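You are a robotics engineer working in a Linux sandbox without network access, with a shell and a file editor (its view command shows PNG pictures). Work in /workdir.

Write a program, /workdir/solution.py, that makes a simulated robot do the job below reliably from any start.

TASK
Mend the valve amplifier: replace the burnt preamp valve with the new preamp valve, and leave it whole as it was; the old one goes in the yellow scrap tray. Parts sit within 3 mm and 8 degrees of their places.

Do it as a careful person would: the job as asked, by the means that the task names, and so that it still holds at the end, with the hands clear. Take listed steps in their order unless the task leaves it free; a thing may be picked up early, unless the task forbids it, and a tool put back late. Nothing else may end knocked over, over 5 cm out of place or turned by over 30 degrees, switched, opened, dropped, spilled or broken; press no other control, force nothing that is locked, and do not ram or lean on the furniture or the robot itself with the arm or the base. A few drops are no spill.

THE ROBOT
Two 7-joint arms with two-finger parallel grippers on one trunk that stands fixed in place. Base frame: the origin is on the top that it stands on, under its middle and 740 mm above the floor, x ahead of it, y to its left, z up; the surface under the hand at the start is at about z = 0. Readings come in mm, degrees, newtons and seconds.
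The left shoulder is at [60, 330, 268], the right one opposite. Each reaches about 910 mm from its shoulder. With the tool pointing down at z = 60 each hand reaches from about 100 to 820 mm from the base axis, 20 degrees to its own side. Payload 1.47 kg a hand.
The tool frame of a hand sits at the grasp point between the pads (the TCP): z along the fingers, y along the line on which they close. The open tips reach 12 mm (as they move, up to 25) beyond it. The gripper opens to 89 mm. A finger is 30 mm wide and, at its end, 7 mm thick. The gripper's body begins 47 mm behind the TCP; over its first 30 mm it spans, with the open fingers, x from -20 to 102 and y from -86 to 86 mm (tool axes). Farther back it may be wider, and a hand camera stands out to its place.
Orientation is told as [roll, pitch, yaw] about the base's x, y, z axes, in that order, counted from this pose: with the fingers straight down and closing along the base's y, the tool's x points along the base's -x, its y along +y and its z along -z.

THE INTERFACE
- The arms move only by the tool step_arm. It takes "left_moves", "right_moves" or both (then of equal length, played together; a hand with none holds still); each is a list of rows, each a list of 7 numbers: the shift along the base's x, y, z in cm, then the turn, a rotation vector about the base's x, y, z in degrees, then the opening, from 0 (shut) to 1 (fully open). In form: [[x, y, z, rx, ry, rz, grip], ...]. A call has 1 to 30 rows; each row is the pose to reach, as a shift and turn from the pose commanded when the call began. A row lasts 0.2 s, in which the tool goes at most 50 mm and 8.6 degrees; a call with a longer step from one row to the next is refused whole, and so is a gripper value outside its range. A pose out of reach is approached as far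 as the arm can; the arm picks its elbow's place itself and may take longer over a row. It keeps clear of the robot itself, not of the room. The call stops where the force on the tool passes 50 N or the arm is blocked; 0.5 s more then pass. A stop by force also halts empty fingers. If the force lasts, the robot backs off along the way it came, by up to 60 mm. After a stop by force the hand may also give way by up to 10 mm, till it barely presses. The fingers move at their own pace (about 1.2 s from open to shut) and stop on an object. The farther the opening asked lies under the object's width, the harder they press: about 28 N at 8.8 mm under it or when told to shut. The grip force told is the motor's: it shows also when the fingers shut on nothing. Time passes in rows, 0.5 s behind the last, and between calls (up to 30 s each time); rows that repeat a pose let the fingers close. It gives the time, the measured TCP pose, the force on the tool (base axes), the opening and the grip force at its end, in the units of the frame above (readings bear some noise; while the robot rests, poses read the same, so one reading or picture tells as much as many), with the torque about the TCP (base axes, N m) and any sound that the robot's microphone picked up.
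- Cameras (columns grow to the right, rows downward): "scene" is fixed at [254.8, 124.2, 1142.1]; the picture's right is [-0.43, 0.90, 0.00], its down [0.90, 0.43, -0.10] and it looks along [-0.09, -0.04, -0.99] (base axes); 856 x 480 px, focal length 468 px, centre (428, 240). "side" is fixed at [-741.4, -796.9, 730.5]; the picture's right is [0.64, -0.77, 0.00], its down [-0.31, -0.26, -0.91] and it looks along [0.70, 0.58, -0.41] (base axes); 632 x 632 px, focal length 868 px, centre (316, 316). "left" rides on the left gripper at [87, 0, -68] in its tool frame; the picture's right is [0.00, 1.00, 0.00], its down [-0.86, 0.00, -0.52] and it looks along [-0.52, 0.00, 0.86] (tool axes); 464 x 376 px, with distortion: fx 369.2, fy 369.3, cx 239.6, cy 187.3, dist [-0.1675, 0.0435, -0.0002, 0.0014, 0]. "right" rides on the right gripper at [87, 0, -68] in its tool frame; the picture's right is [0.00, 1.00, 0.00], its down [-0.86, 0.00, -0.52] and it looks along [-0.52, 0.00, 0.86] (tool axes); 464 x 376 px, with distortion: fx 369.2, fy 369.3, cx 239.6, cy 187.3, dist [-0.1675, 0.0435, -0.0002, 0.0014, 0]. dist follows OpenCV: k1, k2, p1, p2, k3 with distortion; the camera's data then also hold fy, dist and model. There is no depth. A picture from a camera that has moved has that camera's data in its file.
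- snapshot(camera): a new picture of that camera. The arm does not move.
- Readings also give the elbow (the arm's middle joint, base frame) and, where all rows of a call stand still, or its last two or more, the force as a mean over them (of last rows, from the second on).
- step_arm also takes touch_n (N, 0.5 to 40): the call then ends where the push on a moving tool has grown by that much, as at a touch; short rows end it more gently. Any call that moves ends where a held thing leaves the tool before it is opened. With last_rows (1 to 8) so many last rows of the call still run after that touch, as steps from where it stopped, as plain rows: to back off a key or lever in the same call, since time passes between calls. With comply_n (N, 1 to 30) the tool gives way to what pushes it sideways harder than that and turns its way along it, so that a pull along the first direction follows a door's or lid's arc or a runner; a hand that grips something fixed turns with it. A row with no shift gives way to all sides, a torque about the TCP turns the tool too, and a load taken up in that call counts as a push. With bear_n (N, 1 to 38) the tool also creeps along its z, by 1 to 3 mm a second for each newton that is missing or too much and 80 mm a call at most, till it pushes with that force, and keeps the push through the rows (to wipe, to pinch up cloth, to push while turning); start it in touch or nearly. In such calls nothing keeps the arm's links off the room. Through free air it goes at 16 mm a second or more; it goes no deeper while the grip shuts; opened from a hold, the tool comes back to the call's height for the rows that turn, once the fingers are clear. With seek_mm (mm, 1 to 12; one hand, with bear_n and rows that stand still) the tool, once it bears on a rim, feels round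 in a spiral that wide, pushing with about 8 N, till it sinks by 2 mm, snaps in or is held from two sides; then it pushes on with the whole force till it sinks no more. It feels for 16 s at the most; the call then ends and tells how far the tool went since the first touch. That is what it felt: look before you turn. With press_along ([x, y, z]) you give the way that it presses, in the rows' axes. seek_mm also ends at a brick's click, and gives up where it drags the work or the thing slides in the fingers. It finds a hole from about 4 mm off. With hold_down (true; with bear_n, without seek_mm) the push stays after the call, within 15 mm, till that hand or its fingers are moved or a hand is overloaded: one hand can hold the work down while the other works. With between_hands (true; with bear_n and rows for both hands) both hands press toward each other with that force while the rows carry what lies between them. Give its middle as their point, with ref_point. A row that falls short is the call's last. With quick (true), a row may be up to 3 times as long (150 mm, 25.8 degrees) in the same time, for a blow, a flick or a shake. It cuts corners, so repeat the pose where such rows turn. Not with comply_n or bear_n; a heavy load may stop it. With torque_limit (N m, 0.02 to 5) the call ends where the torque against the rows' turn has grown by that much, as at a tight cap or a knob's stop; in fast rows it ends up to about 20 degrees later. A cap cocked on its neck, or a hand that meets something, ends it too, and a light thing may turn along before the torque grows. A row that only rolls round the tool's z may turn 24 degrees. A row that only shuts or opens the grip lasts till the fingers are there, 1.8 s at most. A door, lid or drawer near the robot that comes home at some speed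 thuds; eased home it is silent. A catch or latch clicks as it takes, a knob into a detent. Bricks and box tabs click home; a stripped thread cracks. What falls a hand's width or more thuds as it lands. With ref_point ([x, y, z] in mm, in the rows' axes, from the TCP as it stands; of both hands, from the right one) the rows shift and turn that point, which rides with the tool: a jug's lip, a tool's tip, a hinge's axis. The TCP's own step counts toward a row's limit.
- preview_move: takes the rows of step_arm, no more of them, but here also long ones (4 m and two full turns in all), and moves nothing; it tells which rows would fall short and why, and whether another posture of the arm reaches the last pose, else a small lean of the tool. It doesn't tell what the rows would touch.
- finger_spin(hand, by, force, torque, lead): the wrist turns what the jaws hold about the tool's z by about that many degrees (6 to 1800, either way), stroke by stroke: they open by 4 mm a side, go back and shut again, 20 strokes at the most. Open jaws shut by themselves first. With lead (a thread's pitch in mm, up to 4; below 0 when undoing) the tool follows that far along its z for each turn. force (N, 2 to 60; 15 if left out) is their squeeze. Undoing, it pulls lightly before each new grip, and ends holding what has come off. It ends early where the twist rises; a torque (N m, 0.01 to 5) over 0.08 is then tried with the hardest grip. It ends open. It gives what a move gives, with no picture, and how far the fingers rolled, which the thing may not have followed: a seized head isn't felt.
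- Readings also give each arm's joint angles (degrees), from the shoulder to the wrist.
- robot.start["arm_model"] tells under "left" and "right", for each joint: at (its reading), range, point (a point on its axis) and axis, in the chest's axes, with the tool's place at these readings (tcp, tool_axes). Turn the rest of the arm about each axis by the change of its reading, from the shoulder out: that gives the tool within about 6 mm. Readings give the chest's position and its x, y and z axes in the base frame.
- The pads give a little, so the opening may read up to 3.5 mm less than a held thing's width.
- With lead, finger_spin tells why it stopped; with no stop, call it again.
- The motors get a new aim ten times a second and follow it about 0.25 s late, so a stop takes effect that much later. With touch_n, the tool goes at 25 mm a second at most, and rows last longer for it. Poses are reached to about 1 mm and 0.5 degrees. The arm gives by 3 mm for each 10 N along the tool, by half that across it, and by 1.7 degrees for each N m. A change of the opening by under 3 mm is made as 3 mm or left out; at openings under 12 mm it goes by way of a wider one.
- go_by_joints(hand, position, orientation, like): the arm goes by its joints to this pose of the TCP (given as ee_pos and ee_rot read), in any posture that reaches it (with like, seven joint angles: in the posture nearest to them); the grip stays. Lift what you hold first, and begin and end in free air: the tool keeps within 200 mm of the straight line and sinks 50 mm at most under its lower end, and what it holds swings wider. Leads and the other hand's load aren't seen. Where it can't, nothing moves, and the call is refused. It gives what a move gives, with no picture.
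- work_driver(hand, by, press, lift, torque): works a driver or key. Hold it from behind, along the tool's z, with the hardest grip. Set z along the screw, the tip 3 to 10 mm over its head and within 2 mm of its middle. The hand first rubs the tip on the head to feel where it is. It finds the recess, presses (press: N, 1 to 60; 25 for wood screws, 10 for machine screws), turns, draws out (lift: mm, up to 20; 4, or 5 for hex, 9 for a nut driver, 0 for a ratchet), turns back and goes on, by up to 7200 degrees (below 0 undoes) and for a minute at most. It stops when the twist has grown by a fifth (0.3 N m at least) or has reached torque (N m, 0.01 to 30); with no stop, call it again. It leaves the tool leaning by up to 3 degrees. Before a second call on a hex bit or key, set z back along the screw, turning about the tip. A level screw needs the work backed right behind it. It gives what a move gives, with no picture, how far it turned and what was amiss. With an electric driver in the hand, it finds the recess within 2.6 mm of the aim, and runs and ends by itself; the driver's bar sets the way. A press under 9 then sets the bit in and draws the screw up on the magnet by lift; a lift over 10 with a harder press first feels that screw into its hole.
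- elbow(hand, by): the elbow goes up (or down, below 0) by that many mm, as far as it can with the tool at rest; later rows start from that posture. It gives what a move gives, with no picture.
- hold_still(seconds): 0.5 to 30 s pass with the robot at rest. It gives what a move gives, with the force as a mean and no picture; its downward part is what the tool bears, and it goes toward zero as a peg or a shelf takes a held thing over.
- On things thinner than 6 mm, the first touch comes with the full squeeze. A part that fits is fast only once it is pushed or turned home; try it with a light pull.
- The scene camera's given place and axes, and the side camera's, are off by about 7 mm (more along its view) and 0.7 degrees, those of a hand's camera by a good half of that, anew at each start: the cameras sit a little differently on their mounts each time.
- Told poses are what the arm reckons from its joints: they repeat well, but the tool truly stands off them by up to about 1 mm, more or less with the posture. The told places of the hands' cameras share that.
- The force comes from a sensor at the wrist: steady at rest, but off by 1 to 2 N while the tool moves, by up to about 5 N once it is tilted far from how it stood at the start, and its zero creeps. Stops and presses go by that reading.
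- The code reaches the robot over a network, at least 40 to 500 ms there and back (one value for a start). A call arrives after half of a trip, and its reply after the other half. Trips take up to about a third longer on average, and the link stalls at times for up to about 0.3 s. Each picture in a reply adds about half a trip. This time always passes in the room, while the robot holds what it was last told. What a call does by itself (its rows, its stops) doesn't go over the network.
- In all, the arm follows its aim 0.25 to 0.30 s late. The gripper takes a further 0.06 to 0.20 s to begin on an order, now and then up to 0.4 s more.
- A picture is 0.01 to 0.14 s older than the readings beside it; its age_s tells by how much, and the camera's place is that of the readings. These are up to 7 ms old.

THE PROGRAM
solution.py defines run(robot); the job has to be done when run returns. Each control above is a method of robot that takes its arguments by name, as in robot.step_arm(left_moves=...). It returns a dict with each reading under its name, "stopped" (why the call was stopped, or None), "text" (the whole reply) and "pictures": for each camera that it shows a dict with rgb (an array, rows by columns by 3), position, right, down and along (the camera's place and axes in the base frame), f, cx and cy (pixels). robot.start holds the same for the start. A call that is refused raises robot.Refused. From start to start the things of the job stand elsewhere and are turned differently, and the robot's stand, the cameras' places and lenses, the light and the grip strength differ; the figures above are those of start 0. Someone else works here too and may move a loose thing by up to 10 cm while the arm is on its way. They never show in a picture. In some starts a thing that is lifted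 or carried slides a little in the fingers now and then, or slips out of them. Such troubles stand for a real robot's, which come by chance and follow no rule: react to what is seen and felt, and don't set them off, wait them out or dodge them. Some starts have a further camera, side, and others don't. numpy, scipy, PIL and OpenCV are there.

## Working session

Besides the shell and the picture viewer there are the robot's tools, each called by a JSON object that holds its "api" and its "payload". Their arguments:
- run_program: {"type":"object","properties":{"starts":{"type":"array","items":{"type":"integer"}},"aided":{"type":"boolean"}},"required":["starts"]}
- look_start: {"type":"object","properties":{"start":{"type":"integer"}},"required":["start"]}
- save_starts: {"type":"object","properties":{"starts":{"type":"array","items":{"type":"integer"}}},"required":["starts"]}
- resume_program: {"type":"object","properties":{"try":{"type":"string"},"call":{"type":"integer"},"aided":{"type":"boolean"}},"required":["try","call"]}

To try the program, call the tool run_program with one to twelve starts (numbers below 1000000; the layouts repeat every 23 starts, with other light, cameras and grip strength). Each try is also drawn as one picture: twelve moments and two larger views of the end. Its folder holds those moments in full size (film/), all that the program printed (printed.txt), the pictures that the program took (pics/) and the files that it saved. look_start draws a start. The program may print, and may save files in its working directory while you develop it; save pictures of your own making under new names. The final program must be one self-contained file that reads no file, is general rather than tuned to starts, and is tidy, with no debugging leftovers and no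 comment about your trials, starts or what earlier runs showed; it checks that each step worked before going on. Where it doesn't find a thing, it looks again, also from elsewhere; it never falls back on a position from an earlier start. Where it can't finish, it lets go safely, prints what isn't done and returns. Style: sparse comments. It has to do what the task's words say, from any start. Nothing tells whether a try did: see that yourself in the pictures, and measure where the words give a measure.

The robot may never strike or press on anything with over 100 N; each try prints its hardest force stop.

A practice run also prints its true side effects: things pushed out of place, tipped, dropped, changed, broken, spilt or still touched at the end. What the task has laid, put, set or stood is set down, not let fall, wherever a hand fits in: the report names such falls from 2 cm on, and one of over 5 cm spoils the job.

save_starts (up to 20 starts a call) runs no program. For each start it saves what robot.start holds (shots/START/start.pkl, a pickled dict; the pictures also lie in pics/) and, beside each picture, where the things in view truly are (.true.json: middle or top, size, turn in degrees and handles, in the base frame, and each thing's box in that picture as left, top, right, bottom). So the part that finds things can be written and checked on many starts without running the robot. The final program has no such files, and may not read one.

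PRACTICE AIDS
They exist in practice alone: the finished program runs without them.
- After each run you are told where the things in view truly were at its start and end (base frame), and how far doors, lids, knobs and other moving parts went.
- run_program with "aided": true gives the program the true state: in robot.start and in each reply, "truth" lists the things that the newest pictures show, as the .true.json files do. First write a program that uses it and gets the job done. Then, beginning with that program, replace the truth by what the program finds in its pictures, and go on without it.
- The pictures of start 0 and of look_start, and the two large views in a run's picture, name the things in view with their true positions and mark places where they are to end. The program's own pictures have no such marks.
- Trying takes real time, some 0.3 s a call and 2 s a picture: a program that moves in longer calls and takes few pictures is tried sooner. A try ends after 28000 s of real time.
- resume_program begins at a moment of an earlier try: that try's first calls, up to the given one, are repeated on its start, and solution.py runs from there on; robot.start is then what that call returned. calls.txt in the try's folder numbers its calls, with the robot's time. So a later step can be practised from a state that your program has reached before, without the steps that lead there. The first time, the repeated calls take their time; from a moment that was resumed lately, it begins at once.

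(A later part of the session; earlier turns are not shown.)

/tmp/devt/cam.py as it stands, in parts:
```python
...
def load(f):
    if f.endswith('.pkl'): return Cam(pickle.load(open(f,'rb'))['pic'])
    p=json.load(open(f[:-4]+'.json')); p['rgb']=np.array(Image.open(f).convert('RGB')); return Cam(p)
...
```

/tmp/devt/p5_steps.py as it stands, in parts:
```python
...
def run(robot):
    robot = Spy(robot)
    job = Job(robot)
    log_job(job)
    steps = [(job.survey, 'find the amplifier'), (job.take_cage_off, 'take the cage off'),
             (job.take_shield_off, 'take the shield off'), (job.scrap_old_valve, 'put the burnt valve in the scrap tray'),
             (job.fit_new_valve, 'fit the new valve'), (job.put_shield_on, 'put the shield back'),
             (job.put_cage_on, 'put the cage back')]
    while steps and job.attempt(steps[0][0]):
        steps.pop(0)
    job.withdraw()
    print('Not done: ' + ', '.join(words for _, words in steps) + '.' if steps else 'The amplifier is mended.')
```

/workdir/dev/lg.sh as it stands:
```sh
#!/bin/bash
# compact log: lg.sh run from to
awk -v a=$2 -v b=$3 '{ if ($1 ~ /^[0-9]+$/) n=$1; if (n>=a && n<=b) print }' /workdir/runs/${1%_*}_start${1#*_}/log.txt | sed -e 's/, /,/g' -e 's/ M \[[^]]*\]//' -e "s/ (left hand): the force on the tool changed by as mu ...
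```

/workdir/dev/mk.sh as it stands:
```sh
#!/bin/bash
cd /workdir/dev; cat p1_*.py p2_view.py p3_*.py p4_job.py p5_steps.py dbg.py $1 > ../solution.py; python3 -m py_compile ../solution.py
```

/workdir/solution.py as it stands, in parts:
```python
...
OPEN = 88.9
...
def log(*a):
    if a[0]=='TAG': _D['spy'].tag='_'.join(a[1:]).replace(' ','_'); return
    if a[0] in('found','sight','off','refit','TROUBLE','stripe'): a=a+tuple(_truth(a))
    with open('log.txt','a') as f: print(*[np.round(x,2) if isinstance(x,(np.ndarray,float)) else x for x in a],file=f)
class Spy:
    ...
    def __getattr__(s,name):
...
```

{"api": "run_program", "payload": {"starts": [78,84,85,86,89,90,91], "aided": true}}

```text
start 78: the program ran to its end; ended at 271 s after 163 calls; force stops 0; side effects: none; picture: runs/028_start78/film.png
truly, at the start (base frame, mm): new preamp valve middle [69.0, -158.0, 39.0], turned 141.0 degrees; power valve middle [135.0, 20.0, 100.0], turned -90.0 degrees; valve shield middle [135.0, 76.0, 89.0], turned -90.0 degrees; valve cage middle [135.0, 20.0, 115.0], turned -90.0 degrees; yellow scrap tray top [265.0, -332.0, 4.0], turned 90.0 degrees; amplifier leaflet middle [462.0, 165.0, 133.0], turned -102.0 degrees; blue harness lead middle [449.0, -169.0, 2.0]; blue mini plug middle [374.0, -152.0, 5.0], turned 90.0 degrees; blue mini plug middle [374.0, -188.0, 5.0], turned 90.0 degrees; yellow scrap tray middle [265.0, -332.0, 13.0], turned -90.0 degrees; blue mini plug middle [374.0, -258.0, 5.0], turned 90.0 degrees; blue mini plug middle [374.0, -292.0, 5.0], turned 90.0 degrees; blue mini plug middle [374.0, -222.0, 5.0], turned 90.0 degrees; blue mini plug middle [374.0, -328.0, 5.0], turned 90.0 degrees; blue harness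 lead middle [449.0, -239.0, 2.0]
truly, at the end (base frame, mm): new preamp valve middle [135.0, 76.0, 89.0], turned -90.0 degrees; power valve middle [135.0, 20.0, 100.0], turned -90.0 degrees; valve shield middle [135.0, 76.0, 89.0], turned -90.0 degrees; valve cage middle [135.0, 20.0, 115.0], turned -90.0 degrees; burnt preamp valve middle [267.0, -330.0, 31.0], turned -118.0 degrees; yellow scrap tray top [265.0, -332.0, 4.0], turned 90.0 degrees; valve amplifier middle [158.0, 20.0, 59.0], turned -90.0 degrees; spare valve board middle [96.0, -199.0, 11.0], turned -93.0 degrees; amplifier leaflet middle [462.0, 165.0, 133.0], turned -102.0 degrees; blue mini plug middle [374.0, -152.0, 5.0], turned 90.0 degrees; blue mini plug middle [374.0, -188.0, 5.0], turned 90.0 degrees
The amplifier is mended.

start 84: the program ran to its end; ended at 320 s after 171 calls; force stops 0; side effects: none; picture: runs/028_start84/film.png
truly, at the start (base frame, mm): new preamp valve middle [104.0, -179.0, 39.0], turned -86.0 degrees; valve cage middle [135.0, 20.0, 115.0], turned -90.0 degrees; yellow scrap tray top [265.0, -332.0, 4.0], turned 90.0 degrees; amplifier leaflet middle [466.0, 103.0, 133.0], turned -92.0 degrees; valve amplifier middle [158.0, 20.0, 59.0], turned -90.0 degrees; blue mini plug middle [374.0, -292.0, 5.0], turned 90.0 degrees; blue mini plug middle [374.0, -328.0, 5.0], turned 90.0 degrees; blue mini plug middle [374.0, -258.0, 5.0], turned 90.0 degrees; yellow scrap tray middle [265.0, -332.0, 13.0], turned -90.0 degrees; blue mini plug middle [374.0, -222.0, 5.0], turned 90.0 degrees; blue mini plug middle [374.0, -152.0, 5.0], turned 90.0 degrees; blue harness lead middle [449.0, -309.0, 2.0]; blue mini plug middle [374.0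, -188.0, 5.0], turned 90.0 degrees; blue harness lead middle [449.0, -239.0, 2.0]; blue harness lead middle [449.0, -169.0, 2.0]; spare valve board middle [109.0, -214.0, 11.0], turned -80.0 degrees
truly, at the end (base frame, mm): new preamp valve middle [136.0, 76.0, 89.0], turned -91.0 degrees; valve cage middle [135.0, 20.0, 115.0], turned -90.0 degrees; burnt preamp valve middle [269.0, -334.0, 31.0], turned -119.0 degrees; yellow scrap tray top [265.0, -332.0, 4.0], turned 90.0 degrees; valve amplifier middle [158.0, 20.0, 59.0], turned -90.0 degrees; spare valve board middle [109.0, -214.0, 11.0], turned -80.0 degrees; amplifier leaflet middle [466.0, 103.0, 133.0], turned -92.0 degrees; blue mini plug middle [374.0, -152.0, 5.0], turned 90.0 degrees; blue mini plug middle [374.0, -188.0, 5.0], turned 90.0 degrees
The amplifier is mended.

start 85: the program ran to its end; ended at 338 s after 188 calls; force stops 0; side effects: none; picture: runs/028_start85/film.png
truly, at the start (base frame, mm): new preamp valve middle [156.0, -268.0, 27.0], turned -16.0 degrees; power valve middle [135.0, 20.0, 100.0], turned -90.0 degrees; rectifier valve middle [135.0, -36.0, 96.0], turned -90.0 degrees; valve shield middle [135.0, 76.0, 89.0], turned -90.0 degrees; valve cage middle [135.0, 20.0, 115.0], turned -90.0 degrees; yellow scrap tray top [265.0, -332.0, 4.0], turned 90.0 degrees; amplifier leaflet middle [456.0, 192.0, 133.0], turned -95.0 degrees; valve amplifier middle [158.0, 20.0, 59.0], turned -90.0 degrees; blue mini plug middle [374.0, -152.0, 5.0], turned 90.0 degrees
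truly, at the end (base frame, mm): power valve middle [135.0, 20.0, 100.0], turned -90.0 degrees; rectifier valve middle [135.0, -36.0, 96.0], turned -90.0 degrees; valve shield middle [135.0, 76.0, 89.0], turned -98.0 degrees; valve cage middle [135.0, 20.0, 115.0], turned -90.0 degrees; burnt preamp valve middle [265.0, -330.0, 31.0], turned -118.0 degrees; yellow scrap tray top [265.0, -332.0, 4.0], turned 90.0 degrees; valve amplifier middle [158.0, 20.0, 59.0], turned -90.0 degrees; spare valve board middle [100.0, -210.0, 11.0], turned -90.0 degrees; amplifier leaflet middle [456.0, 192.0, 133.0], turned -95.0 degrees; blue mini plug middle [374.0, -152.0, 5.0], turned 90.0 degrees; blue mini plug middle [374.0, -188.0, 5.0], turned 90.0 degrees
The amplifier is mended.

start 86: the program ran to its end; ended at 356 s after 190 calls; force stops 0; side effects: none; picture: runs/028_start86/film.png
truly, at the start (base frame, mm): new preamp valve middle [131.0, -238.0, 39.0], turned 111.0 degrees; valve cage middle [135.0, 20.0, 115.0], turned -90.0 degrees; yellow scrap tray top [265.0, -332.0, 4.0], turned 90.0 degrees; amplifier leaflet middle [445.0, 134.0, 133.0], turned -94.0 degrees; valve amplifier middle [158.0, 20.0, 59.0], turned -90.0 degrees; blue mini plug middle [374.0, -152.0, 5.0], turned 90.0 degrees; blue harness lead middle [449.0, -169.0, 2.0]; blue mini plug middle [374.0, -188.0, 5.0], turned 90.0 degrees; blue mini plug middle [374.0, -222.0, 5.0], turned 90.0 degrees; blue harness lead middle [449.0, -239.0, 2.0]; yellow scrap tray middle [265.0, -332.0, 13.0], turned -90.0 degrees; blue mini plug middle [374.0, -258.0, 5.0], turned 90.0 degrees; blue mini plug middle [374.0, -292.0, 5.0], turned 90.0 degrees; blue mini plug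 middle [374.0, -328.0, 5.0], turned 90.0 degrees
truly, at the end (base frame, mm): new preamp valve middle [135.0, 76.0, 89.0], turned -91.0 degrees; valve cage middle [135.0, 20.0, 115.0], turned -90.0 degrees; burnt preamp valve middle [268.0, -334.0, 31.0], turned -133.0 degrees; yellow scrap tray top [265.0, -332.0, 4.0], turned 90.0 degrees; valve amplifier middle [158.0, 20.0, 59.0], turned -90.0 degrees; spare valve board middle [116.0, -203.0, 11.0], turned -80.0 degrees; amplifier leaflet middle [445.0, 134.0, 133.0], turned -94.0 degrees; blue mini plug middle [374.0, -152.0, 5.0], turned 90.0 degrees; blue mini plug middle [374.0, -188.0, 5.0], turned 90.0 degrees
The amplifier is mended.

start 89: the program ran to its end; ended at 340 s after 202 calls; force stops 0; side effects: none; picture: runs/028_start89/film.png
truly, at the start (base frame, mm): new preamp valve middle [108.0, -210.0, 27.0], turned 6.0 degrees; power valve middle [135.0, 70.0, 100.0], turned -90.0 degrees; valve shield middle [135.0, 126.0, 89.0], turned -90.0 degrees; valve cage middle [135.0, 70.0, 115.0], turned -90.0 degrees; yellow scrap tray top [265.0, -282.0, 4.0], turned 90.0 degrees; amplifier leaflet middle [444.0, 186.0, 133.0], turned -93.0 degrees; valve amplifier middle [158.0, 70.0, 59.0], turned -90.0 degrees; blue mini plug middle [374.0, -172.0, 5.0], turned 90.0 degrees; blue mini plug middle [374.0, -138.0, 5.0], turned 90.0 degrees; blue mini plug middle [374.0, -208.0, 5.0], turned 90.0 degrees; blue mini plug middle [374.0, -102.0, 5.0], turned 90.0 degrees; blue mini plug middle [374.0, -242.0, 5.0], turned 90.0 degrees; blue harness lead middle [449.0, -189.0, 2.0]; blue harness lead middle [449.0, -119.0, 2.0]; blue mini plug middle [374.0, -278.0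, 5.0], turned 90.0 degrees
truly, at the end (base frame, mm): new preamp valve middle [135.0, 126.0, 89.0], turned -89.0 degrees; power valve middle [135.0, 70.0, 100.0], turned -90.0 degrees; valve shield middle [135.0, 126.0, 89.0], turned -81.0 degrees; valve cage middle [135.0, 70.0, 115.0], turned -90.0 degrees; burnt preamp valve middle [268.0, -285.0, 31.0], turned -93.0 degrees; yellow scrap tray top [265.0, -282.0, 4.0], turned 90.0 degrees; valve amplifier middle [158.0, 70.0, 59.0], turned -90.0 degrees; spare valve board middle [116.0, -149.0, 11.0], turned -98.0 degrees; amplifier leaflet middle [444.0, 186.0, 133.0], turned -93.0 degrees; blue mini plug middle [374.0, -102.0, 5.0], turned 90.0 degrees; blue mini plug middle [374.0, -138.0, 5.0], turned 90.0 degrees
The amplifier is mended.

start 90: the program ran to its end; ended at 276 s after 167 calls; force stops 0; side effects: none; picture: runs/028_start90/film.png
truly, at the start (base frame, mm): new preamp valve middle [146.0, -201.0, 39.0], turned 45.0 degrees; valve cage middle [135.0, 20.0, 115.0], turned -90.0 degrees; yellow scrap tray top [265.0, -332.0, 4.0], turned 90.0 degrees; amplifier leaflet middle [464.0, 131.0, 133.0], turned -85.0 degrees; blue mini plug middle [374.0, -222.0, 5.0], turned 90.0 degrees; blue mini plug middle [374.0, -188.0, 5.0], turned 90.0 degrees; blue mini plug middle [374.0, -258.0, 5.0], turned 90.0 degrees; blue mini plug middle [374.0, -152.0, 5.0], turned 90.0 degrees; blue mini plug middle [374.0, -292.0, 5.0], turned 90.0 degrees; blue mini plug middle [374.0, -328.0, 5.0], turned 90.0 degrees; yellow scrap tray middle [265.0, -332.0, 13.0], turned -90.0 degrees; blue harness lead middle [449.0, -239.0, 2.0]; blue harness lead middle [449.0,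 -169.0, 2.0]; blue harness lead middle [449.0, -309.0, 2.0]; spare valve board middle [110.0, -197.0, 11.0], turned -89.0 degrees; valve amplifier middle [158.0, 20.0, 59.0], turned -90.0 degrees
truly, at the end (base frame, mm): new preamp valve middle [135.0, 76.0, 89.0], turned -90.0 degrees; valve cage middle [135.0, 20.0, 115.0], turned -90.0 degrees; burnt preamp valve middle [265.0, -330.0, 31.0], turned -118.0 degrees; yellow scrap tray top [265.0, -332.0, 4.0], turned 90.0 degrees; valve amplifier middle [158.0, 20.0, 59.0], turned -90.0 degrees; spare valve board middle [110.0, -197.0, 11.0], turned -89.0 degrees; amplifier leaflet middle [464.0, 131.0, 133.0], turned -85.0 degrees; blue mini plug middle [374.0, -152.0, 5.0], turned 90.0 degrees; blue mini plug middle [374.0, -188.0, 5.0], turned 90.0 degrees
The amplifier is mended.

start 91: the program ran to its end; ended at 337 s after 191 calls; force stops 0; side effects: none; picture: runs/028_start91/film.png
truly, at the start (base frame, mm): new preamp valve middle [156.0, -260.0, 39.0], turned 83.0 degrees; power valve middle [135.0, 20.0, 100.0], turned -90.0 degrees; rectifier valve middle [135.0, -36.0, 96.0], turned -90.0 degrees; valve shield middle [135.0, 76.0, 89.0], turned -90.0 degrees; valve cage middle [135.0, 20.0, 115.0], turned -90.0 degrees; yellow scrap tray top [265.0, -332.0, 4.0], turned 90.0 degrees; amplifier leaflet middle [459.0, 124.0, 133.0], turned -87.0 degrees; valve amplifier middle [158.0, 20.0, 59.0], turned -90.0 degrees; blue mini plug middle [374.0, -152.0, 5.0], turned 90.0 degrees; blue mini plug middle [374.0, -328.0, 5.0], turned 90.0 degrees; blue harness lead middle [449.0, -309.0, 2.0]; blue harness lead middle [449.0, -169.0, 2.0]; blue mini plug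 middle [374.0, -292.0, 5.0], turned 90.0 degrees; blue mini plug middle [374.0, -188.0, 5.0], turned 90.0 degrees; yellow scrap tray middle [265.0, -332.0, 13.0], turned -90.0 degrees; blue mini plug middle [374.0, -258.0, 5.0], turned 90.0 degrees
truly, at the end (base frame, mm): new preamp valve middle [135.0, 76.0, 89.0], turned -91.0 degrees; power valve middle [135.0, 20.0, 100.0], turned -90.0 degrees; rectifier valve middle [135.0, -36.0, 96.0], turned -90.0 degrees; valve shield middle [135.0, 76.0, 89.0], turned -76.0 degrees; valve cage middle [135.0, 20.0, 115.0], turned -90.0 degrees; burnt preamp valve middle [264.0, -331.0, 31.0], turned -134.0 degrees; yellow scrap tray top [265.0, -332.0, 4.0], turned 90.0 degrees; valve amplifier middle [158.0, 20.0, 59.0], turned -90.0 degrees; spare valve board middle [130.0, -218.0, 11.0], turned -85.0 degrees; amplifier leaflet middle [459.0, 124.0, 133.0], turned -87.0 degrees; blue mini plug middle [374.0, -188.0, 5.0], turned 90.0 degrees
The amplifier is mended.
```

```bash
cd /workdir/dev; cat > t_yaw.py <<'E'
import pickle,sys
for d in sys.argv[1:]:
    P=pickle.load(open(f'/workdir/runs/{d}/pics.pkl','rb')); out=[]; last=None
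    for p in P:
        for t in p['truth'] or []:
            if t['name']=='valve shield' and (p['tag'].startswith('shield') or t['yaw']!=last): out.append(f"{p['n']}:{p['tag']}:{t['yaw']:.0f}(h{p['rot'][2]:.0f})"); last=t['yaw']
    print(d,' '.join(out))
E
python3 t_yaw.py 028_start{78,85,89,91} 027_start{80,82}; grep -c leant ../runs/02[78]*/log.txt | grep -v ":0"; grep -n "TROUBLE" ../runs/028*/log.txt; ./lg.sh 028_91 36 56 200;  ./lg.sh 028_91 146 172 200
```

```text
028_start78 5:survey:-90(h180) 38:shield_over:-90(h0) 42:shield_grip:-90(h0) 53:burnt_valve_over:-45(h0) 126:shield_over:-45(h45) 130:shield_grip:-45(h45) 134:shield_up:-90(h0) 141:shield_home:-90(h0)
028_start85 5:survey:-90(h-180) 38:shield_over:-90(h0) 42:shield_grip:-90(h0) 53:burnt_valve_over:-45(h0) 151:shield_over:-45(h45) 155:shield_grip:-45(h45) 159:shield_up:-95(h0) 167:shield_home:-98(h0)
028_start89 5:survey:-90(h-180) 38:shield_over:-90(h0) 42:shield_grip:-90(h0) 52:burnt_valve_over:0(h-0) 148:shield_over:0(h90) 152:shield_grip:0(h90) 156:shield_up:-80(h-0) 165:shield_home:-81(h-0)
028_start91 5:survey:-90(h-180) 38:shield_over:-90(h0) 42:shield_grip:-90(h0) 53:burnt_valve_over:-30(h0) 154:shield_over:-30(h46) 158:shield_grip:-30(h46) 163:shield_up:-75(h0) 170:shield_home:-76(h1)
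027_start80 5:survey:-90(h180) 38:shield_over:-90(h0) 42:shield_grip:-90(h0) 53:burnt_valve_over:-45(h0) 154:shield_over:-45(h45) 158:shield_grip:-45(h45) 163:shield_up:-90(h0) 170:shield_home:-92(h0)
027_start82 5:survey:-90(h-180) 38:shield_over:-90(h-0) 42:shield_grip:-90(h0) 55:burnt_valve_over:60(h-0) 128:shield_over:60(h150) 132:shield_grip:60(h150) 137:shield_up:-101(h-0) 145:shield_home:-100(h-0)
37 65.9 [133.9,76.0,154.2] [0.1,-0.1,0.4] F [0.0,0.3,0.1] w 39.4 J [102,-42,-28,161,-22,59,-87]  ['head pan,tilt: [-6.4,67.3]']
38 snap shield_over
refit shield 1 [ 0.59 -0.06 -0.   -0.   -0.    0.  ] 1.0 | T [135.0,76.0,89.0] -90.0 0
39 67.3 [134.4,76.5,155.8] [-0.1,0.0,0.5] F [-0.1,0.0,0.0] w 39.4 J [102,-42,-28,161,-22,59,-87]  ['head pan,tilt: [-6.4,67.3]']
40 70.0 [134.2,76.5,112.9] [0.0,0.0,0.5] F [0.2,0.2,0.1] w 39.4 J [101,-36,-31,165,-24,48,-87] {'touch_n': 4} ['head pan,tilt: [-6.4,67.3]']
41 71.5 [134.2,76.4,112.9] [0.0,0.0,0.5] F [0.0,0.0,0.5] w 25.8 J [101,-36,-31,165,-24,48,-87]  ['head pan,tilt: [-6.4,67.3]']
42 snap shield_grip
refit shield 1 [ 0.11 -0.13 -0.    0.    0.    0.  ] 0.98 | T [135.0,76.0,89.0] -90.0 0
43 75.3 [134.4,76.2,179.2] [0.0,0.0,0.4] F [0.1,0.2,-0.2] w 25.8 J [102,-44,-27,158,-20,64,-87]  ['head pan,tilt: [-6.4,67.3]','heard: pop']
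45 79.5 [260.7,252.7,69.4] [0.1,0.1,60.4] F [0.2,0.2,0.1] w 25.8 J [57,-48,-50,175,-47,52,-66]  ['head pan,tilt: [-6.4,67.3]']
46 81.8 [260.9,252.4,53.0] [0.2,0.0,60.4] F [-0.3,0.4,1.0] w 25.8 J [58,-43,-53,175,-50,46,-66] {'touch_n': 2} ['head pan,tilt: [-6.4,67.3]',"stopped in row 8 TOUCH
47 82.9 [260.9,252.4,52.9] [0.2,0.0,60.4] F [0.2,0.2,0.2] w 39.4 J [58,-43,-53,175,-50,46,-66]  ['head pan,tilt: [-6.4,67.3]']
48 84.6 [261.1,252.4,94.9] [0.1,0.1,60.4] F [0.2,0.2,-0.2] w 39.4 J [56,-54,-45,173,-42,59,-68]  ['head pan,tilt: [-6.4,67.3]']
49 85.7 [261.1,252.4,94.8] [0.1,0.1,60.4] F [0.3,0.4,-0.1] w 34.7 J [56,-54,-45,173,-42,59,-68]  ['head pan,tilt: [-6.4,67.3]']
50 elbo l t 87.2 [261.0,252.5,94.7] [0.2,0.0,60.4] F [0.0,0.1,-0.1] w 34.7 J [31,-44,-14,176,-13,48,-89] {'by': 120} ['left hand out of reach,approached as far as the arm can: row 1','head pan,tilt: [
52 90.7 [133.6,76.4,151.3] [0.0,0.0,0.5] F [0.2,-0.1,0.0] w 34.7 J [73,-37,0,162,0,54,-105]  ['head pan,tilt: [-6.4,67.3]']
53 snap burnt_valve_over
refit socket 1 [ 0.19  0.18 -0.    0.    0.   -0.  ] 1.0 | T [135.0,76.0,89.0] -90.0 0
54 92.1 [134.4,76.2,152.2] [-0.1,0.0,0.6] F [0.3,0.2,0.0] w 34.7 J [73,-37,0,162,0,54,-105]  ['head pan,tilt: [-6.4,67.3]']
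55 94.8 [134.9,76.0,110.3] [-0.1,0.0,0.6] F [0.2,0.4,0.2] w 34.7 J [73,-31,0,166,0,44,-105] {'touch_n': 4} ['head pan,tilt: [-6.4,67.3]']
56 96.1 [134.9,76.2,110.3] [0.0,0.0,0.6] F [0.2,0.7,0.1] w 21.1 J [73,-31,0,166,0,44,-105]  ['head pan,tilt: [-6.4,67.3]']
146 257.8 [133.8,76.1,109.6] [0.1,-0.1,9.3] F [0.1,0.2,0.4] w 34.3 J [93,-33,-22,166,-16,46,-84]  ['head pan,tilt: [-6.4,67.3]']
147 259.5 [133.1,76.5,149.6] [0.1,0.0,9.3] F [0.5,0.2,0.2] w 34.3 J [93,-39,-19,162,-15,56,-84]  ['head pan,tilt: [-6.4,67.3]']
148 snap new_valve_home
149 261.1 [133.2,76.0,149.3] [0.1,-0.1,0.4] F [0.4,0.0,0.4] w 34.3 J [95,-39,-21,162,-16,56,-92]  ['head pan,tilt: [-6.4,67.3]']
150 snap new_valve_home
stripe [0.9] 358 | T [135.0,76.0,89.0] -91.0 0
refit new valve 1 [-0.    0.    1.75  0.    0.   -0.06] 1.0 | T [135.0,76.0,89.0] -91.0 0
off [-0.    0.    1.75] -2.06 1.0 | T [135.0,76.0,89.0] -91.0 0
151 264.6 [133.1,76.0,149.3] [0.1,-0.1,0.4] F [0.3,0.0,0.3] w 43.5 J [95,-39,-21,162,-16,56,-92]  ['head pan,tilt: [-6.4,67.3]']
153 267.6 [261.1,252.2,92.8] [0.1,0.0,45.6] F [0.6,0.0,0.2] w 43.5 J [53,-52,-42,174,-39,56,-85]  ['head pan,tilt: [-6.4,67.3]']
grasp 15.19 44 [260.93 252.2   51.1 ] [ 0.   -0.   45.52]
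154 snap shield_over
refit shield 1 [-0.24 -0.56 -0.   -0.   -0.    0.  ] 0.91 | T [262.0,253.0,29.0] -30.0 0
155 269.0 [260.4,252.0,92.9] [0.0,0.0,45.5] F [0.8,0.0,0.2] w 43.5 J [53,-52,-41,174,-39,56,-85]  ['head pan,tilt: [-6.4,67.3]']
156 271.7 [260.5,252.1,51.1] [0.0,0.0,45.6] F [0.3,0.0,0.3] w 43.5 J [54,-39,-48,176,-45,42,-84] {'touch_n': 4} ['head pan,tilt: [-6.4,67.3]']
157 273.2 [260.5,252.1,51.1] [0.0,0.0,45.6] F [0.2,0.0,0.4] w 25.5 J [54,-39,-48,176,-45,42,-84]  ['head pan,tilt: [-6.4,67.3]']
158 snap shield_grip
refit shield 1 [-0.02 -0.16  0.   -0.    0.   -0.  ] 0.91 | T [262.0,253.0,29.0] -30.0 0
159 276.3 [260.8,251.7,81.4] [0.0,0.0,45.6] F [0.3,0.0,0.1] w 25.5 J [53,-49,-43,175,-40,52,-85]  ['head pan,tilt: [-6.4,67.3]']
160 elbo l t 277.7 [260.3,251.9,80.9] [0.0,0.0,45.6] F [0.5,-0.1,0.1] w 25.5 J [29,-41,-11,177,-11,43,-105] {'by': 120} ['left hand out of reach,approached as far as the arm can: row 1','head pan,tilt
162 281.8 [132.4,76.5,182.5] [-0.1,0.2,0.5] F [0.1,-0.1,-0.1] w 25.5 J [65,-40,7,159,5,61,-110]  ['head pan,tilt: [-6.4,67.3]']
163 snap shield_up
refit socket 1 [ 0.35 -0.12  0.   -0.    0.   -0.  ] 1.0 | T [134.0,77.0,160.0] -75.0 0
refit shield 1 [ 0.01 -0.    0.03  0.    0.22 -0.  ] 1.0 | T [134.0,77.0,160.0] -75.0 0
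refit shield 1 [ 0.6  -0.03 -0.37 -0.07  1.07  0.  ] 1.0 | T [134.0,77.0,160.0] -75.0 0
refit shield 1 [ 0.59 -0.03 -0.37 -0.06  1.1   0.  ] 1.0 | T [134.0,77.0,160.0] -75.0 0
164 283.6 [133.8,77.5,177.2] [0.0,0.2,0.6] F [0.1,0.0,-0.1] w 25.5 J [65,-40,7,159,5,60,-110]  ['head pan,tilt: [-6.4,67.3]']
165 289.1 [134.0,76.3,112.4] [0.0,0.2,0.6] F [0.4,-0.2,0.7] w 25.5 J [66,-32,8,166,6,45,-110] {'touch_n': 4} ['head pan,tilt: [-6.4,67.3]',"stopped in row 22 TOUCH
166 291.8 [133.4,75.9,111.2] [0.3,0.2,0.6] F [-2.9,10.5,21.3] w 25.5 J [66,-31,8,166,6,45,-110] {'bear_n': 20} ['head pan,tilt: [-6.4,67.3]','heard: snap']
167 292.9 [133.4,76.1,111.2] [0.1,0.1,0.6] F [-2.4,5.0,8.9] w 25.5 J [66,-31,8,166,6,45,-110]  ['head pan,tilt: [-6.4,67.3]']
168 294.6 [133.3,76.3,111.1] [0.0,0.1,0.6] F [0.3,0.1,0.2] w 39.4 J [66,-31,8,166,6,45,-110]  ['head pan,tilt: [-6.4,67.3]']
169 296.4 [133.3,76.1,150.3] [0.0,0.1,0.6] F [0.3,0.0,-0.1] w 39.4 J [66,-37,7,162,6,54,-110]  ['head pan,tilt: [-6.4,67.3]']
170 snap shield_home
refit shield 1 [-0.27  0.09  0.49 -0.   -0.    0.  ] 1.0 | T [135.0,76.0,89.0] -76.0 0
off [-0.27  0.09  0.49] 0.0 1.0 | T [135.0,76.0,89.0] -76.0 0
171 297.8 [133.2,76.1,150.0] [0.0,0.1,0.6] F [0.2,0.1,0.1] w 29.6 J [66,-37,7,162,6,54,-110]  ['head pan,tilt: [-6.4,67.3]']
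```

```bash
cd /workdir/runs; for f in $(grep -l "left the tool" 0*/log.txt); do echo "== $f"; grep -B3 "left the tool" $f | grep -v "^refit\|snap" | sed -E 's/ M \[[^]]*\]//; s/ J \[[^]]*\]//; s/the commanded pose.*//; s/, /,/g' | cut -c1-150; done 2>/dev/null | tail -120; ls -d 0* | wc -l
```

```text
== 009_start16/log.txt
70 step l t 81.3 [134.4,76.5,200.1] [-0.1,0.1,0.0] F [0.3,-0.4,-0.2] w 26.0  
72 step l t 83.7 [280.3,200.3,200.4] [-0.1,0.0,60.0] F [0.1,0.1,0.0] w 26.0  
73 step l t 85.0 [279.6,285.0,199.6] [0.0,0.0,80.3] F [-0.3,-0.4,-0.2] w 0.0  ['heard: thud','stopped in row 4 (left hand): the held thing left the to
--
159 step l t 194.3 [279.3,241.3,49.8] [-0.2,0.2,119.8] F [-0.6,-0.9,10.6] w 0.0  
161 step l t 195.4 [276.6,242.3,87.9] [0.0,0.1,119.8] F [-0.2,0.0,0.2] w 0.0  ['stopped in row 3 (left hand): the held thing left the tool; 
== 019_start63/log.txt
100 step l t 140.8 [134.7,20.2,276.2] [0.0,-0.1,90.0] F [0.3,0.1,-3.5] w 12.0  ['heard: pop']
102 step l t 146.1 [293.8,482.4,176.3] [0.1,0.1,90.0] F [-0.1,0.0,-0.3] w 0.0  ['stopped in row 22 (left hand): the held thing left the tool; 
== 024_start27/log.txt
25 step l t 40.8 [135.3,70.5,175.7] [0.0,0.0,89.9] F [-1.3,0.7,0.3] w 12.0  ['heard: pop']
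27 step l t 45.3 [134.9,70.4,264.0] [0.0,0.1,89.9] F [-0.1,-0.1,-0.2] w 0.0  ['stopped in row 17 (left hand): the held thing left the tool; 
--
165 step l t 302.1 [267.3,518.8,115.0] [0.0,0.1,89.4] F [-0.2,-0.1,-0.1] w 12.0  
167 step l t 306.3 [267.2,518.7,189.3] [-0.1,0.0,89.4] F [0.0,-0.2,-0.4] w 0.0  ['stopped in row 15 (left hand): the held thing left the tool; 
== 025_start42/log.txt
187 step l t 387.9 [288.2,492.1,115.1] [0.0,0.0,90.6] F [-0.2,0.5,0.2] w 12.0  
189 step l t 392.6 [287.7,492.1,189.3] [0.0,0.0,90.6] F [-0.2,0.0,0.0] w 0.0  ['stopped in row 15 (left hand): the held thing left the tool; 
--
208 step l t 427.7 [288.6,483.8,216.3] [0.2,-0.1,90.3] F [0.0,0.3,-2.8] w 12.0  
210 step l t 430.7 [245.1,355.1,234.7] [-0.1,-0.4,90.4] F [-0.3,0.1,0.1] w 0.0  ['heard: thud','stopped in row 6 (left hand): the held thing left the 
== 026_start46/log.txt
25 step l t 36.2 [134.8,19.5,176.4] [0.0,-0.1,90.1] F [-1.9,-0.1,-0.1] w 11.9  
27 step l t 39.4 [135.4,19.9,228.5] [0.0,0.0,90.1] F [-0.2,0.1,-0.4] w 0.0  ['heard: pop','stopped in row 13 (left hand): the held thing left the tool
== 026_start54/log.txt
27 step l t 39.7 [134.6,20.3,276.5] [-0.1,-0.1,90.4] F [-0.2,-0.1,-3.0] w 12.1  ['heard: pop']
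29 step l t 45.3 [271.1,441.1,191.2] [0.0,0.3,90.3] F [0.0,0.0,0.1] w 0.0  ['stopped in row 22 (left hand): the held thing left the tool; 
== 027_start78/log.txt
131 step l t 218.3 [278.8,242.7,80.6] [-0.1,0.1,45.3] F [-0.1,-0.3,-0.4] w 25.5  
132 elbo l t 219.5 [279.2,242.7,80.5] [0.0,0.1,45.3] F [0.1,-0.5,-0.2] w 25.5 {'by': 120} ['left hand out of reach,approached as far as the arm can: r
134 step l t 221.5 [241.5,199.6,148.0] [-0.2,0.0,33.6] F [-0.1,-0.4,0.0] w 0.0  ['stopped in row 6 (left hand): the held thing left the tool; 
== 027_start82/log.txt
152 step l t 293.7 [254.7,531.9,116.1] [0.0,0.1,90.0] F [1.1,0.0,0.3] w 12.2  
154 step l t 297.2 [255.0,531.6,163.8] [-0.2,0.0,90.0] F [0.3,0.3,0.3] w 0.0  ['stopped in row 12 (left hand): the held thing left the tool; 
91
```

```bash
cd /workdir/dev; cat > hook_drop.py <<'E'

MODE='cage'
def hook(job):
    rng=np.random.default_rng(int(job.robot.start['pictures']['left']['rgb'].sum()))
    spy=job.robot; real=spy.__getattr__('step_arm')
    if MODE=='cage': plan=[['cage',0,int(rng.integers(19,29))]]
    else: plan=[[n,int(rng.integers(0,2)) if n=='shield' else 0,int(rng.integers(6,34))] for n in rng.choice(['shield','burnt valve','new valve'],2,replace=False)]
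    log('PLAN',plan); st=dict(last=None,count={})
    def step(**kw):
        part=job.held; rows=kw['left_moves']
        if part is not st['last'] and part: st['count'][part.name]=st['count'].get(part.name,-1)+1
        st['last']=part
        for pl in plan:
            if part and pl[0]==part.name and st['count'][part.name]>=pl[1] and len(kw)==1 and rows[0][6]==0 and len(rows)>2:
                if pl[2]>=len(rows): pl[2]-=len(rows); continue
                k=pl[2]; plan.remove(pl)
                rows=rows[:k]+[r[:6]+[(part.span+12)/OPEN] for r in (rows+rows[-1:]*2)[k:k+2]]
                real(left_moves=rows); o=real(left_moves=[[0,0,0,0,0,0,0]]); log('DROP',part.name,o['left_ee_pos'])
                return dict(o,stopped='left the tool')
        return real(**kw)
    spy.step_arm=step
    if MODE=='cage':
        def stop():
            raise SystemExit
        job.take_shield_off=job.scrap_old_valve=job.fit_new_valve=job.put_shield_on=job.put_cage_on=lambda:None
E
./mk.sh hook_drop.py; sed -i 's/^    log_job(job)$/    log_job(job)/' p5_steps.py; tail -5 ../solution.py
```

```text
    spy.step_arm=step
    if MODE=='cage':
        def stop():
            raise SystemExit
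        job.take_shield_off=job.scrap_old_valve=job.fit_new_valve=job.put_shield_on=job.put_cage_on=lambda:None
```

{"api": "run_program", "payload": {"starts": [0,1,2,3,4,6,7,8], "aided": true}}

```text
start 0: the program ran to its end; ended at 198 s after 145 calls; force stops 0; side effects: none; picture: runs/029_start0/film.png
truly, at the start (base frame, mm): new preamp valve middle [107.0, -235.0, 39.0], turned -140.0 degrees; power valve middle [135.0, 20.0, 100.0], turned -90.0 degrees; rectifier valve middle [135.0, -36.0, 96.0], turned -90.0 degrees; valve shield middle [135.0, 76.0, 89.0], turned -90.0 degrees; valve cage middle [135.0, 20.0, 115.0], turned -90.0 degrees; yellow scrap tray top [265.0, -332.0, 4.0], turned 90.0 degrees; amplifier leaflet middle [458.0, 176.0, 133.0], turned -109.0 degrees; valve amplifier middle [158.0, 20.0, 59.0], turned -90.0 degrees; blue mini plug middle [374.0, -152.0, 5.0], turned 90.0 degrees; blue harness lead middle [449.0, -170.0, 2.0]; blue mini plug middle [374.0, -188.0, 5.0], turned 90.0 degrees; blue mini plug middle [374.0, -222.0, 5.0], turned 90.0 degrees; blue harness lead middle [449.0, -240.0, 2.0]; blue mini plug middle [374.0, -258.0, 5.0], turned 90.0 degrees
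truly, at the end (base frame, mm): new preamp valve middle [107.0, -235.0, 39.0], turned -140.0 degrees; power valve middle [135.0, 20.0, 100.0], turned -90.0 degrees; rectifier valve middle [135.0, -36.0, 96.0], turned -90.0 degrees; valve shield middle [135.0, 76.0, 89.0], turned -90.0 degrees; valve cage middle [20.0, 207.0, 46.0], turned -173.0 degrees; burnt preamp valve middle [135.0, 76.0, 89.0], turned -90.0 degrees; yellow scrap tray top [265.0, -332.0, 4.0], turned 90.0 degrees; valve amplifier middle [158.0, 20.0, 59.0], turned -90.0 degrees
Trouble: the arm was stopped on its way.
Trouble: the cage is not to be seen standing anywhere.
Trouble: the cage is not to be seen standing anywhere.
Trouble: the cage is not to be seen standing anywhere.
Not done: take the cage off, take the shield off, put the burnt valve in the scrap tray, fit the new valve, put the shield back, put the cage back.

start 1: the program ran to its end; ended at 213 s after 147 calls; force stops 0; side effects: none; picture: runs/029_start1/film.png
truly, at the start (base frame, mm): new preamp valve middle [131.0, -202.0, 39.0], turned -113.0 degrees; valve cage middle [135.0, 20.0, 115.0], turned -90.0 degrees; yellow scrap tray top [265.0, -332.0, 4.0], turned 90.0 degrees; amplifier leaflet middle [460.0, 141.0, 133.0], turned -88.0 degrees; valve amplifier middle [158.0, 20.0, 59.0], turned -90.0 degrees; yellow scrap tray middle [265.0, -332.0, 13.0], turned -90.0 degrees; blue mini plug middle [374.0, -152.0, 5.0], turned 90.0 degrees; blue mini plug middle [374.0, -258.0, 5.0], turned 90.0 degrees; blue mini plug middle [374.0, -292.0, 5.0], turned 90.0 degrees; blue mini plug middle [374.0, -222.0, 5.0], turned 90.0 degrees; blue mini plug middle [374.0, -328.0, 5.0], turned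 90.0 degrees; blue mini plug middle [374.0, -188.0, 5.0], turned 90.0 degrees
truly, at the end (base frame, mm): new preamp valve middle [131.0, -202.0, 39.0], turned -113.0 degrees; power valve middle [136.0, 20.0, 100.0], turned -90.0 degrees; rectifier valve middle [135.0, -36.0, 96.0], turned -90.0 degrees; valve shield middle [135.0, 76.0, 89.0], turned -90.0 degrees; valve cage middle [44.0, 183.0, 55.0], turned -157.0 degrees; burnt preamp valve middle [135.0, 76.0, 89.0], turned -90.0 degrees; yellow scrap tray top [265.0, -332.0, 4.0], turned 90.0 degrees; valve amplifier middle [158.0, 20.0, 59.0], turned -90.0 degrees; blue mini plug middle [374.0, -152.0, 5.0], turned 90.0 degrees; blue mini plug middle [374.0, -188.0, 5.0], turned 90.0 degrees; blue mini plug middle [374.0, -222.0, 5.0], turned 90.0 degrees; amplifier leaflet middle [460.0, 141.0, 133.0], turned -88.0 degrees; blue harness lead middle [449.0, -169.0, 2.0]; blue mini plug middle [374.0, -258.0, 5.0], turned 90.0 degrees; blue mini plug middle [374.0, -292.0, 5.0], turned 90.0 degrees; blue harness lead middle [449.0, -239.0, 2.0]
Trouble: the arm was stopped on its way.
Trouble: the cage is not to be seen standing anywhere.
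Trouble: the cage is not to be seen standing anywhere.
Trouble: the cage is not to be seen standing anywhere.
Not done: take the cage off, take the shield off, put the burnt valve in the scrap tray, fit the new valve, put the shield back, put the cage back.

start 2: the program ran to its end; ended at 104 s after 57 calls; force stops 0; side effects: none; picture: runs/029_start2/film.png
truly, at the start (base frame, mm): new preamp valve middle [115.0, -221.0, 39.0], turned 76.0 degrees; valve cage middle [135.0, 70.0, 115.0], turned -90.0 degrees; yellow scrap tray top [265.0, -282.0, 4.0], turned 90.0 degrees; amplifier leaflet middle [466.0, 230.0, 133.0], turned -84.0 degrees; blue mini plug middle [374.0, -208.0, 5.0], turned 90.0 degrees; blue mini plug middle [374.0, -172.0, 5.0], turned 90.0 degrees; blue mini plug middle [374.0, -242.0, 5.0], turned 90.0 degrees; blue mini plug middle [374.0, -138.0, 5.0], turned 90.0 degrees; blue mini plug middle [374.0, -278.0, 5.0], turned 90.0 degrees; blue mini plug middle [374.0, -102.0, 5.0], turned 90.0 degrees; yellow scrap tray middle [265.0, -282.0, 13.0], turned -90.0 degrees; blue harness lead middle [449.0, -189.0, 2.0]; blue harness lead middle [449.0, -259.0, 2.0]; blue harness lead middle [449.0, -119.0, 2.0]; valve amplifier middle [158.0, 70.0, 59.0], turned -90.0 degrees; spare valve board middle [127.0, -186.0, 11.0], turned -105.0 degrees
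truly, at the end (base frame, mm): new preamp valve middle [115.0, -221.0, 39.0], turned 76.0 degrees; power valve middle [132.0, 70.0, 101.0], turned -90.0 degrees; rectifier valve middle [135.0, 14.0, 96.0], turned -90.0 degrees; valve shield middle [135.0, 126.0, 89.0], turned -90.0 degrees; valve cage middle [270.0, 516.0, 55.0], turned -90.0 degrees; burnt preamp valve middle [135.0, 126.0, 89.0], turned -90.0 degrees; yellow scrap tray top [265.0, -282.0, 4.0], turned 90.0 degrees; red mini plug middle [374.0, 562.0, 5.0], turned 90.0 degrees; red mini plug middle [374.0, 598.0, 5.0], turned 90.0 degrees; red mini plug middle [374.0, 632.0, 5.0], turned 90.0 degrees; red mini plug middle [374.0, 668.0, 5.0], turned 90.0 degrees; red harness lead middle [449.0, 580.0, 2.0]; red mini plug middle [374.0, 701.0, 5.0], turned 90.0 degrees; red harness lead middle [449.0, 650.0, 2.0]; amplifier leaflet middle [466.0, 230.0, 133.0], turned -84.0 degrees
Trouble: the arm was stopped on its way.
The amplifier is mended.

start 3: the program ran to its end; ended at 86 s after 56 calls; force stops 0; side effects: none; picture: runs/029_start3/film.png
truly, at the start (base frame, mm): new preamp valve middle [148.0, -101.0, 27.0], turned -39.0 degrees; power valve middle [135.0, 70.0, 100.0], turned -90.0 degrees; rectifier valve middle [135.0, 14.0, 96.0], turned -90.0 degrees; valve shield middle [135.0, 126.0, 89.0], turned -90.0 degrees; valve cage middle [135.0, 70.0, 115.0], turned -90.0 degrees; yellow scrap tray top [265.0, -282.0, 4.0], turned 90.0 degrees; amplifier leaflet middle [450.0, 165.0, 133.0], turned -97.0 degrees; blue mini plug middle [374.0, -138.0, 5.0], turned 90.0 degrees; blue mini plug middle [374.0, -172.0, 5.0], turned 90.0 degrees; blue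 mini plug middle [374.0, -102.0, 5.0], turned 90.0 degrees; blue mini plug middle [374.0, -208.0, 5.0], turned 90.0 degrees; blue mini plug middle [374.0, -242.0, 5.0], turned 90.0 degrees; blue harness lead middle [449.0, -119.0, 2.0]; blue harness lead middle [449.0, -189.0, 2.0]; blue mini plug middle [374.0, -278.0, 5.0], turned 90.0 degrees; blue harness lead middle [449.0, -259.0, 2.0]
truly, at the end (base frame, mm): new preamp valve middle [148.0, -101.0, 27.0], turned -39.0 degrees; power valve middle [134.0, 70.0, 100.0], turned -90.0 degrees; rectifier valve middle [135.0, 14.0, 96.0], turned -90.0 degrees; valve shield middle [135.0, 126.0, 89.0], turned -90.0 degrees; valve cage middle [254.0, 531.0, 55.0], turned -90.0 degrees; yellow scrap tray top [265.0, -282.0, 4.0], turned 90.0 degrees; red mini plug middle [374.0, 562.0, 5.0], turned 90.0 degrees; red mini plug middle [374.0, 598.0, 5.0], turned 90.0 degrees; red mini plug middle [374.0, 632.0, 5.0], turned 90.0 degrees; red mini plug middle [374.0, 668.0, 5.0], turned 90.0 degrees; red harness lead middle [449.0, 580.0, 2.0]; red mini plug middle [374.0, 701.0, 5.0], turned 90.0 degrees; red harness lead middle [449.0, 650.0, 2.0]
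Trouble: the arm was stopped on its way.
The amplifier is mended.

start 4: the program ran to its end; ended at 233 s after 147 calls; force stops 0; side effects: none; picture: runs/029_start4/film.png
truly, at the start (base frame, mm): new preamp valve middle [142.0, -214.0, 27.0], turned 44.0 degrees; valve cage middle [135.0, 70.0, 115.0], turned -90.0 degrees; yellow scrap tray top [265.0, -282.0, 4.0], turned 90.0 degrees; amplifier leaflet middle [453.0, 154.0, 133.0], turned -87.0 degrees; valve amplifier middle [158.0, 70.0, 59.0], turned -90.0 degrees; blue mini plug middle [374.0, -138.0, 5.0], turned 90.0 degrees; blue mini plug middle [374.0, -172.0, 5.0], turned 90.0 degrees; blue mini plug middle [374.0, -102.0, 5.0], turned 90.0 degrees
truly, at the end (base frame, mm): new preamp valve middle [142.0, -214.0, 27.0], turned 44.0 degrees; power valve middle [135.0, 70.0, 100.0], turned -90.0 degrees; rectifier valve middle [135.0, 14.0, 96.0], turned -90.0 degrees; valve shield middle [135.0, 126.0, 89.0], turned -90.0 degrees; valve cage middle [308.0, 232.0, 33.0], turned -88.0 degrees; burnt preamp valve middle [135.0, 126.0, 89.0], turned -90.0 degrees; yellow scrap tray top [265.0, -282.0, 4.0], turned 90.0 degrees; valve amplifier middle [158.0, 70.0, 59.0], turned -90.0 degrees; amplifier leaflet middle [453.0, 154.0, 133.0], turned -87.0 degrees
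Trouble: the arm was stopped on its way.
Trouble: the cage is not to be seen standing anywhere.
Trouble: the cage is not to be seen standing anywhere.
Trouble: the cage is not to be seen standing anywhere.
Not done: take the cage off, take the shield off, put the burnt valve in the scrap tray, fit the new valve, put the shield back, put the cage back.

start 6: the program ran to its end; ended at 219 s after 145 calls; force stops 0; side effects: none; picture: runs/029_start6/film.png
truly, at the start (base frame, mm): new preamp valve middle [83.0, -166.0, 39.0], turned -61.0 degrees; valve cage middle [135.0, 70.0, 115.0], turned -90.0 degrees; yellow scrap tray top [265.0, -282.0, 4.0], turned 90.0 degrees; amplifier leaflet middle [457.0, 176.0, 133.0], turned -93.0 degrees; blue mini plug middle [374.0, -102.0, 5.0], turned 90.0 degrees; blue mini plug middle [374.0, -138.0, 5.0], turned 90.0 degrees; blue mini plug middle [374.0, -172.0, 5.0], turned 90.0 degrees; blue harness lead middle [449.0, -120.0, 2.0]; blue mini plug middle [374.0, -208.0, 5.0], turned 90.0 degrees; blue harness lead middle [449.0, -190.0, 2.0]; blue mini plug middle [374.0, -242.0, 5.0], turned 90.0 degrees; blue mini plug middle [374.0, -278.0, 5.0], turned 90.0 degrees; blue harness lead middle [449.0, -260.0, 2.0]; yellow scrap tray middle [265.0, -282.0, 13.0], turned -90.0 degrees; valve amplifier middle [158.0, 70.0, 59.0], turned -90.0 degrees; spare valve board middle [110.0, -146.0, 11.0], turned -102.0 degrees
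truly, at the end (base frame, mm): new preamp valve middle [83.0, -166.0, 39.0], turned -61.0 degrees; power valve middle [135.0, 70.0, 100.0], turned -90.0 degrees; rectifier valve middle [135.0, 14.0, 96.0], turned -90.0 degrees; valve shield middle [133.0, 127.0, 91.0], turned -87.0 degrees; valve cage middle [166.0, 151.0, 139.0], turned -89.0 degrees; burnt preamp valve middle [134.0, 126.0, 89.0], turned -90.0 degrees; yellow scrap tray top [265.0, -282.0, 4.0], turned 90.0 degrees; valve amplifier middle [158.0, 70.0, 59.0], turned -90.0 degrees
Trouble: the arm was stopped on its way.
Trouble: the cage is not to be seen standing anywhere.
Trouble: the cage is not to be seen standing anywhere.
Trouble: the cage is not to be seen standing anywhere.
Not done: take the cage off, take the shield off, put the burnt valve in the scrap tray, fit the new valve, put the shield back, put the cage back.

start 7: the program ran to its end; ended at 235 s after 149 calls; force stops 0; side effects: none; picture: runs/029_start7/film.png
truly, at the start (base frame, mm): new preamp valve middle [67.0, -219.0, 39.0], turned -20.0 degrees; power valve middle [135.0, 20.0, 100.0], turned -90.0 degrees; rectifier valve middle [135.0, -36.0, 96.0], turned -90.0 degrees; valve shield middle [135.0, 76.0, 89.0], turned -90.0 degrees; valve cage middle [135.0, 20.0, 115.0], turned -90.0 degrees; yellow scrap tray top [265.0, -332.0, 4.0], turned 90.0 degrees; amplifier leaflet middle [456.0, 154.0, 133.0], turned -69.0 degrees; blue mini plug middle [374.0, -222.0, 5.0], turned 90.0 degrees; blue mini plug middle [374.0, -258.0, 5.0], turned 90.0 degrees; blue mini plug middle [374.0, -188.0, 5.0], turned 90.0 degrees; blue mini plug middle [374.0, -292.0, 5.0], turned 90.0 degrees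; blue mini plug middle [374.0, -152.0, 5.0], turned 90.0 degrees; valve amplifier middle [158.0, 20.0, 59.0], turned -90.0 degrees; yellow scrap tray middle [265.0, -332.0, 13.0], turned -90.0 degrees; blue mini plug middle [374.0, -328.0, 5.0], turned 90.0 degrees; blue harness lead middle [449.0, -239.0, 2.0]
truly, at the end (base frame, mm): new preamp valve middle [67.0, -219.0, 39.0], turned -20.0 degrees; power valve middle [135.0, 20.0, 100.0], turned -90.0 degrees; rectifier valve middle [135.0, -36.0, 96.0], turned -90.0 degrees; valve shield middle [135.0, 76.0, 89.0], turned -90.0 degrees; valve cage middle [200.0, 210.0, 110.0], turned -91.0 degrees; yellow scrap tray top [265.0, -332.0, 4.0], turned 90.0 degrees
Trouble: the arm was stopped on its way.
Trouble: the cage is not to be seen standing anywhere.
Trouble: the cage is not to be seen standing anywhere.
Trouble: the cage is not to be seen standing anywhere.
Not done: take the cage off, take the shield off, put the burnt valve in the scrap tray, fit the new valve, put the shield back, put the cage back.

start 8: the program ran to its end; ended at 201 s after 146 calls; force stops 0; side effects: none; picture: runs/029_start8/film.png
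truly, at the start (base frame, mm): new preamp valve middle [145.0, -181.0, 39.0], turned 73.0 degrees; power valve middle [135.0, 20.0, 100.0], turned -90.0 degrees; rectifier valve middle [135.0, -36.0, 96.0], turned -90.0 degrees; valve shield middle [135.0, 76.0, 89.0], turned -90.0 degrees; valve cage middle [135.0, 20.0, 115.0], turned -90.0 degrees; yellow scrap tray top [265.0, -332.0, 4.0], turned 90.0 degrees; amplifier leaflet middle [449.0, 138.0, 133.0], turned -91.0 degrees; valve amplifier middle [158.0, 20.0, 59.0], turned -90.0 degrees; blue mini plug middle [374.0, -152.0, 5.0], turned 90.0 degrees; blue mini plug middle [374.0, -292.0, 5.0], turned 90.0 degrees; blue mini plug middle [374.0, -258.0, 5.0], turned 90.0 degrees; blue mini plug middle [374.0, -328.0, 5.0], turned 90.0 degrees; blue harness lead middle [449.0, -169.0, 2.0]; blue mini plug middle [374.0, -222.0, 5.0], turned 90.0 degrees; blue mini plug middle [374.0, -188.0, 5.0], turned 90.0 degrees; yellow scrap tray middle [265.0, -332.0, 13.0], turned -90.0 degrees
truly, at the end (base frame, mm): new preamp valve middle [145.0, -181.0, 39.0], turned 73.0 degrees; power valve middle [135.0, 20.0, 100.0], turned -90.0 degrees; rectifier valve middle [135.0, -36.0, 96.0], turned -90.0 degrees; valve shield middle [135.0, 76.0, 89.0], turned -90.0 degrees; valve cage middle [98.0, 213.0, 47.0], turned -172.0 degrees; burnt preamp valve middle [135.0, 76.0, 89.0], turned -90.0 degrees; yellow scrap tray top [265.0, -332.0, 4.0], turned 90.0 degrees; valve amplifier middle [158.0, 20.0, 59.0], turned -90.0 degrees
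Trouble: the arm was stopped on its way.
Trouble: the cage is not to be seen standing anywhere.
Trouble: the cage is not to be seen standing anywhere.
Trouble: the cage is not to be seen standing anywhere.
Not done: take the cage off, take the shield off, put the burnt valve in the scrap tray, fit the new valve, put the shield back, put the cage back.
```

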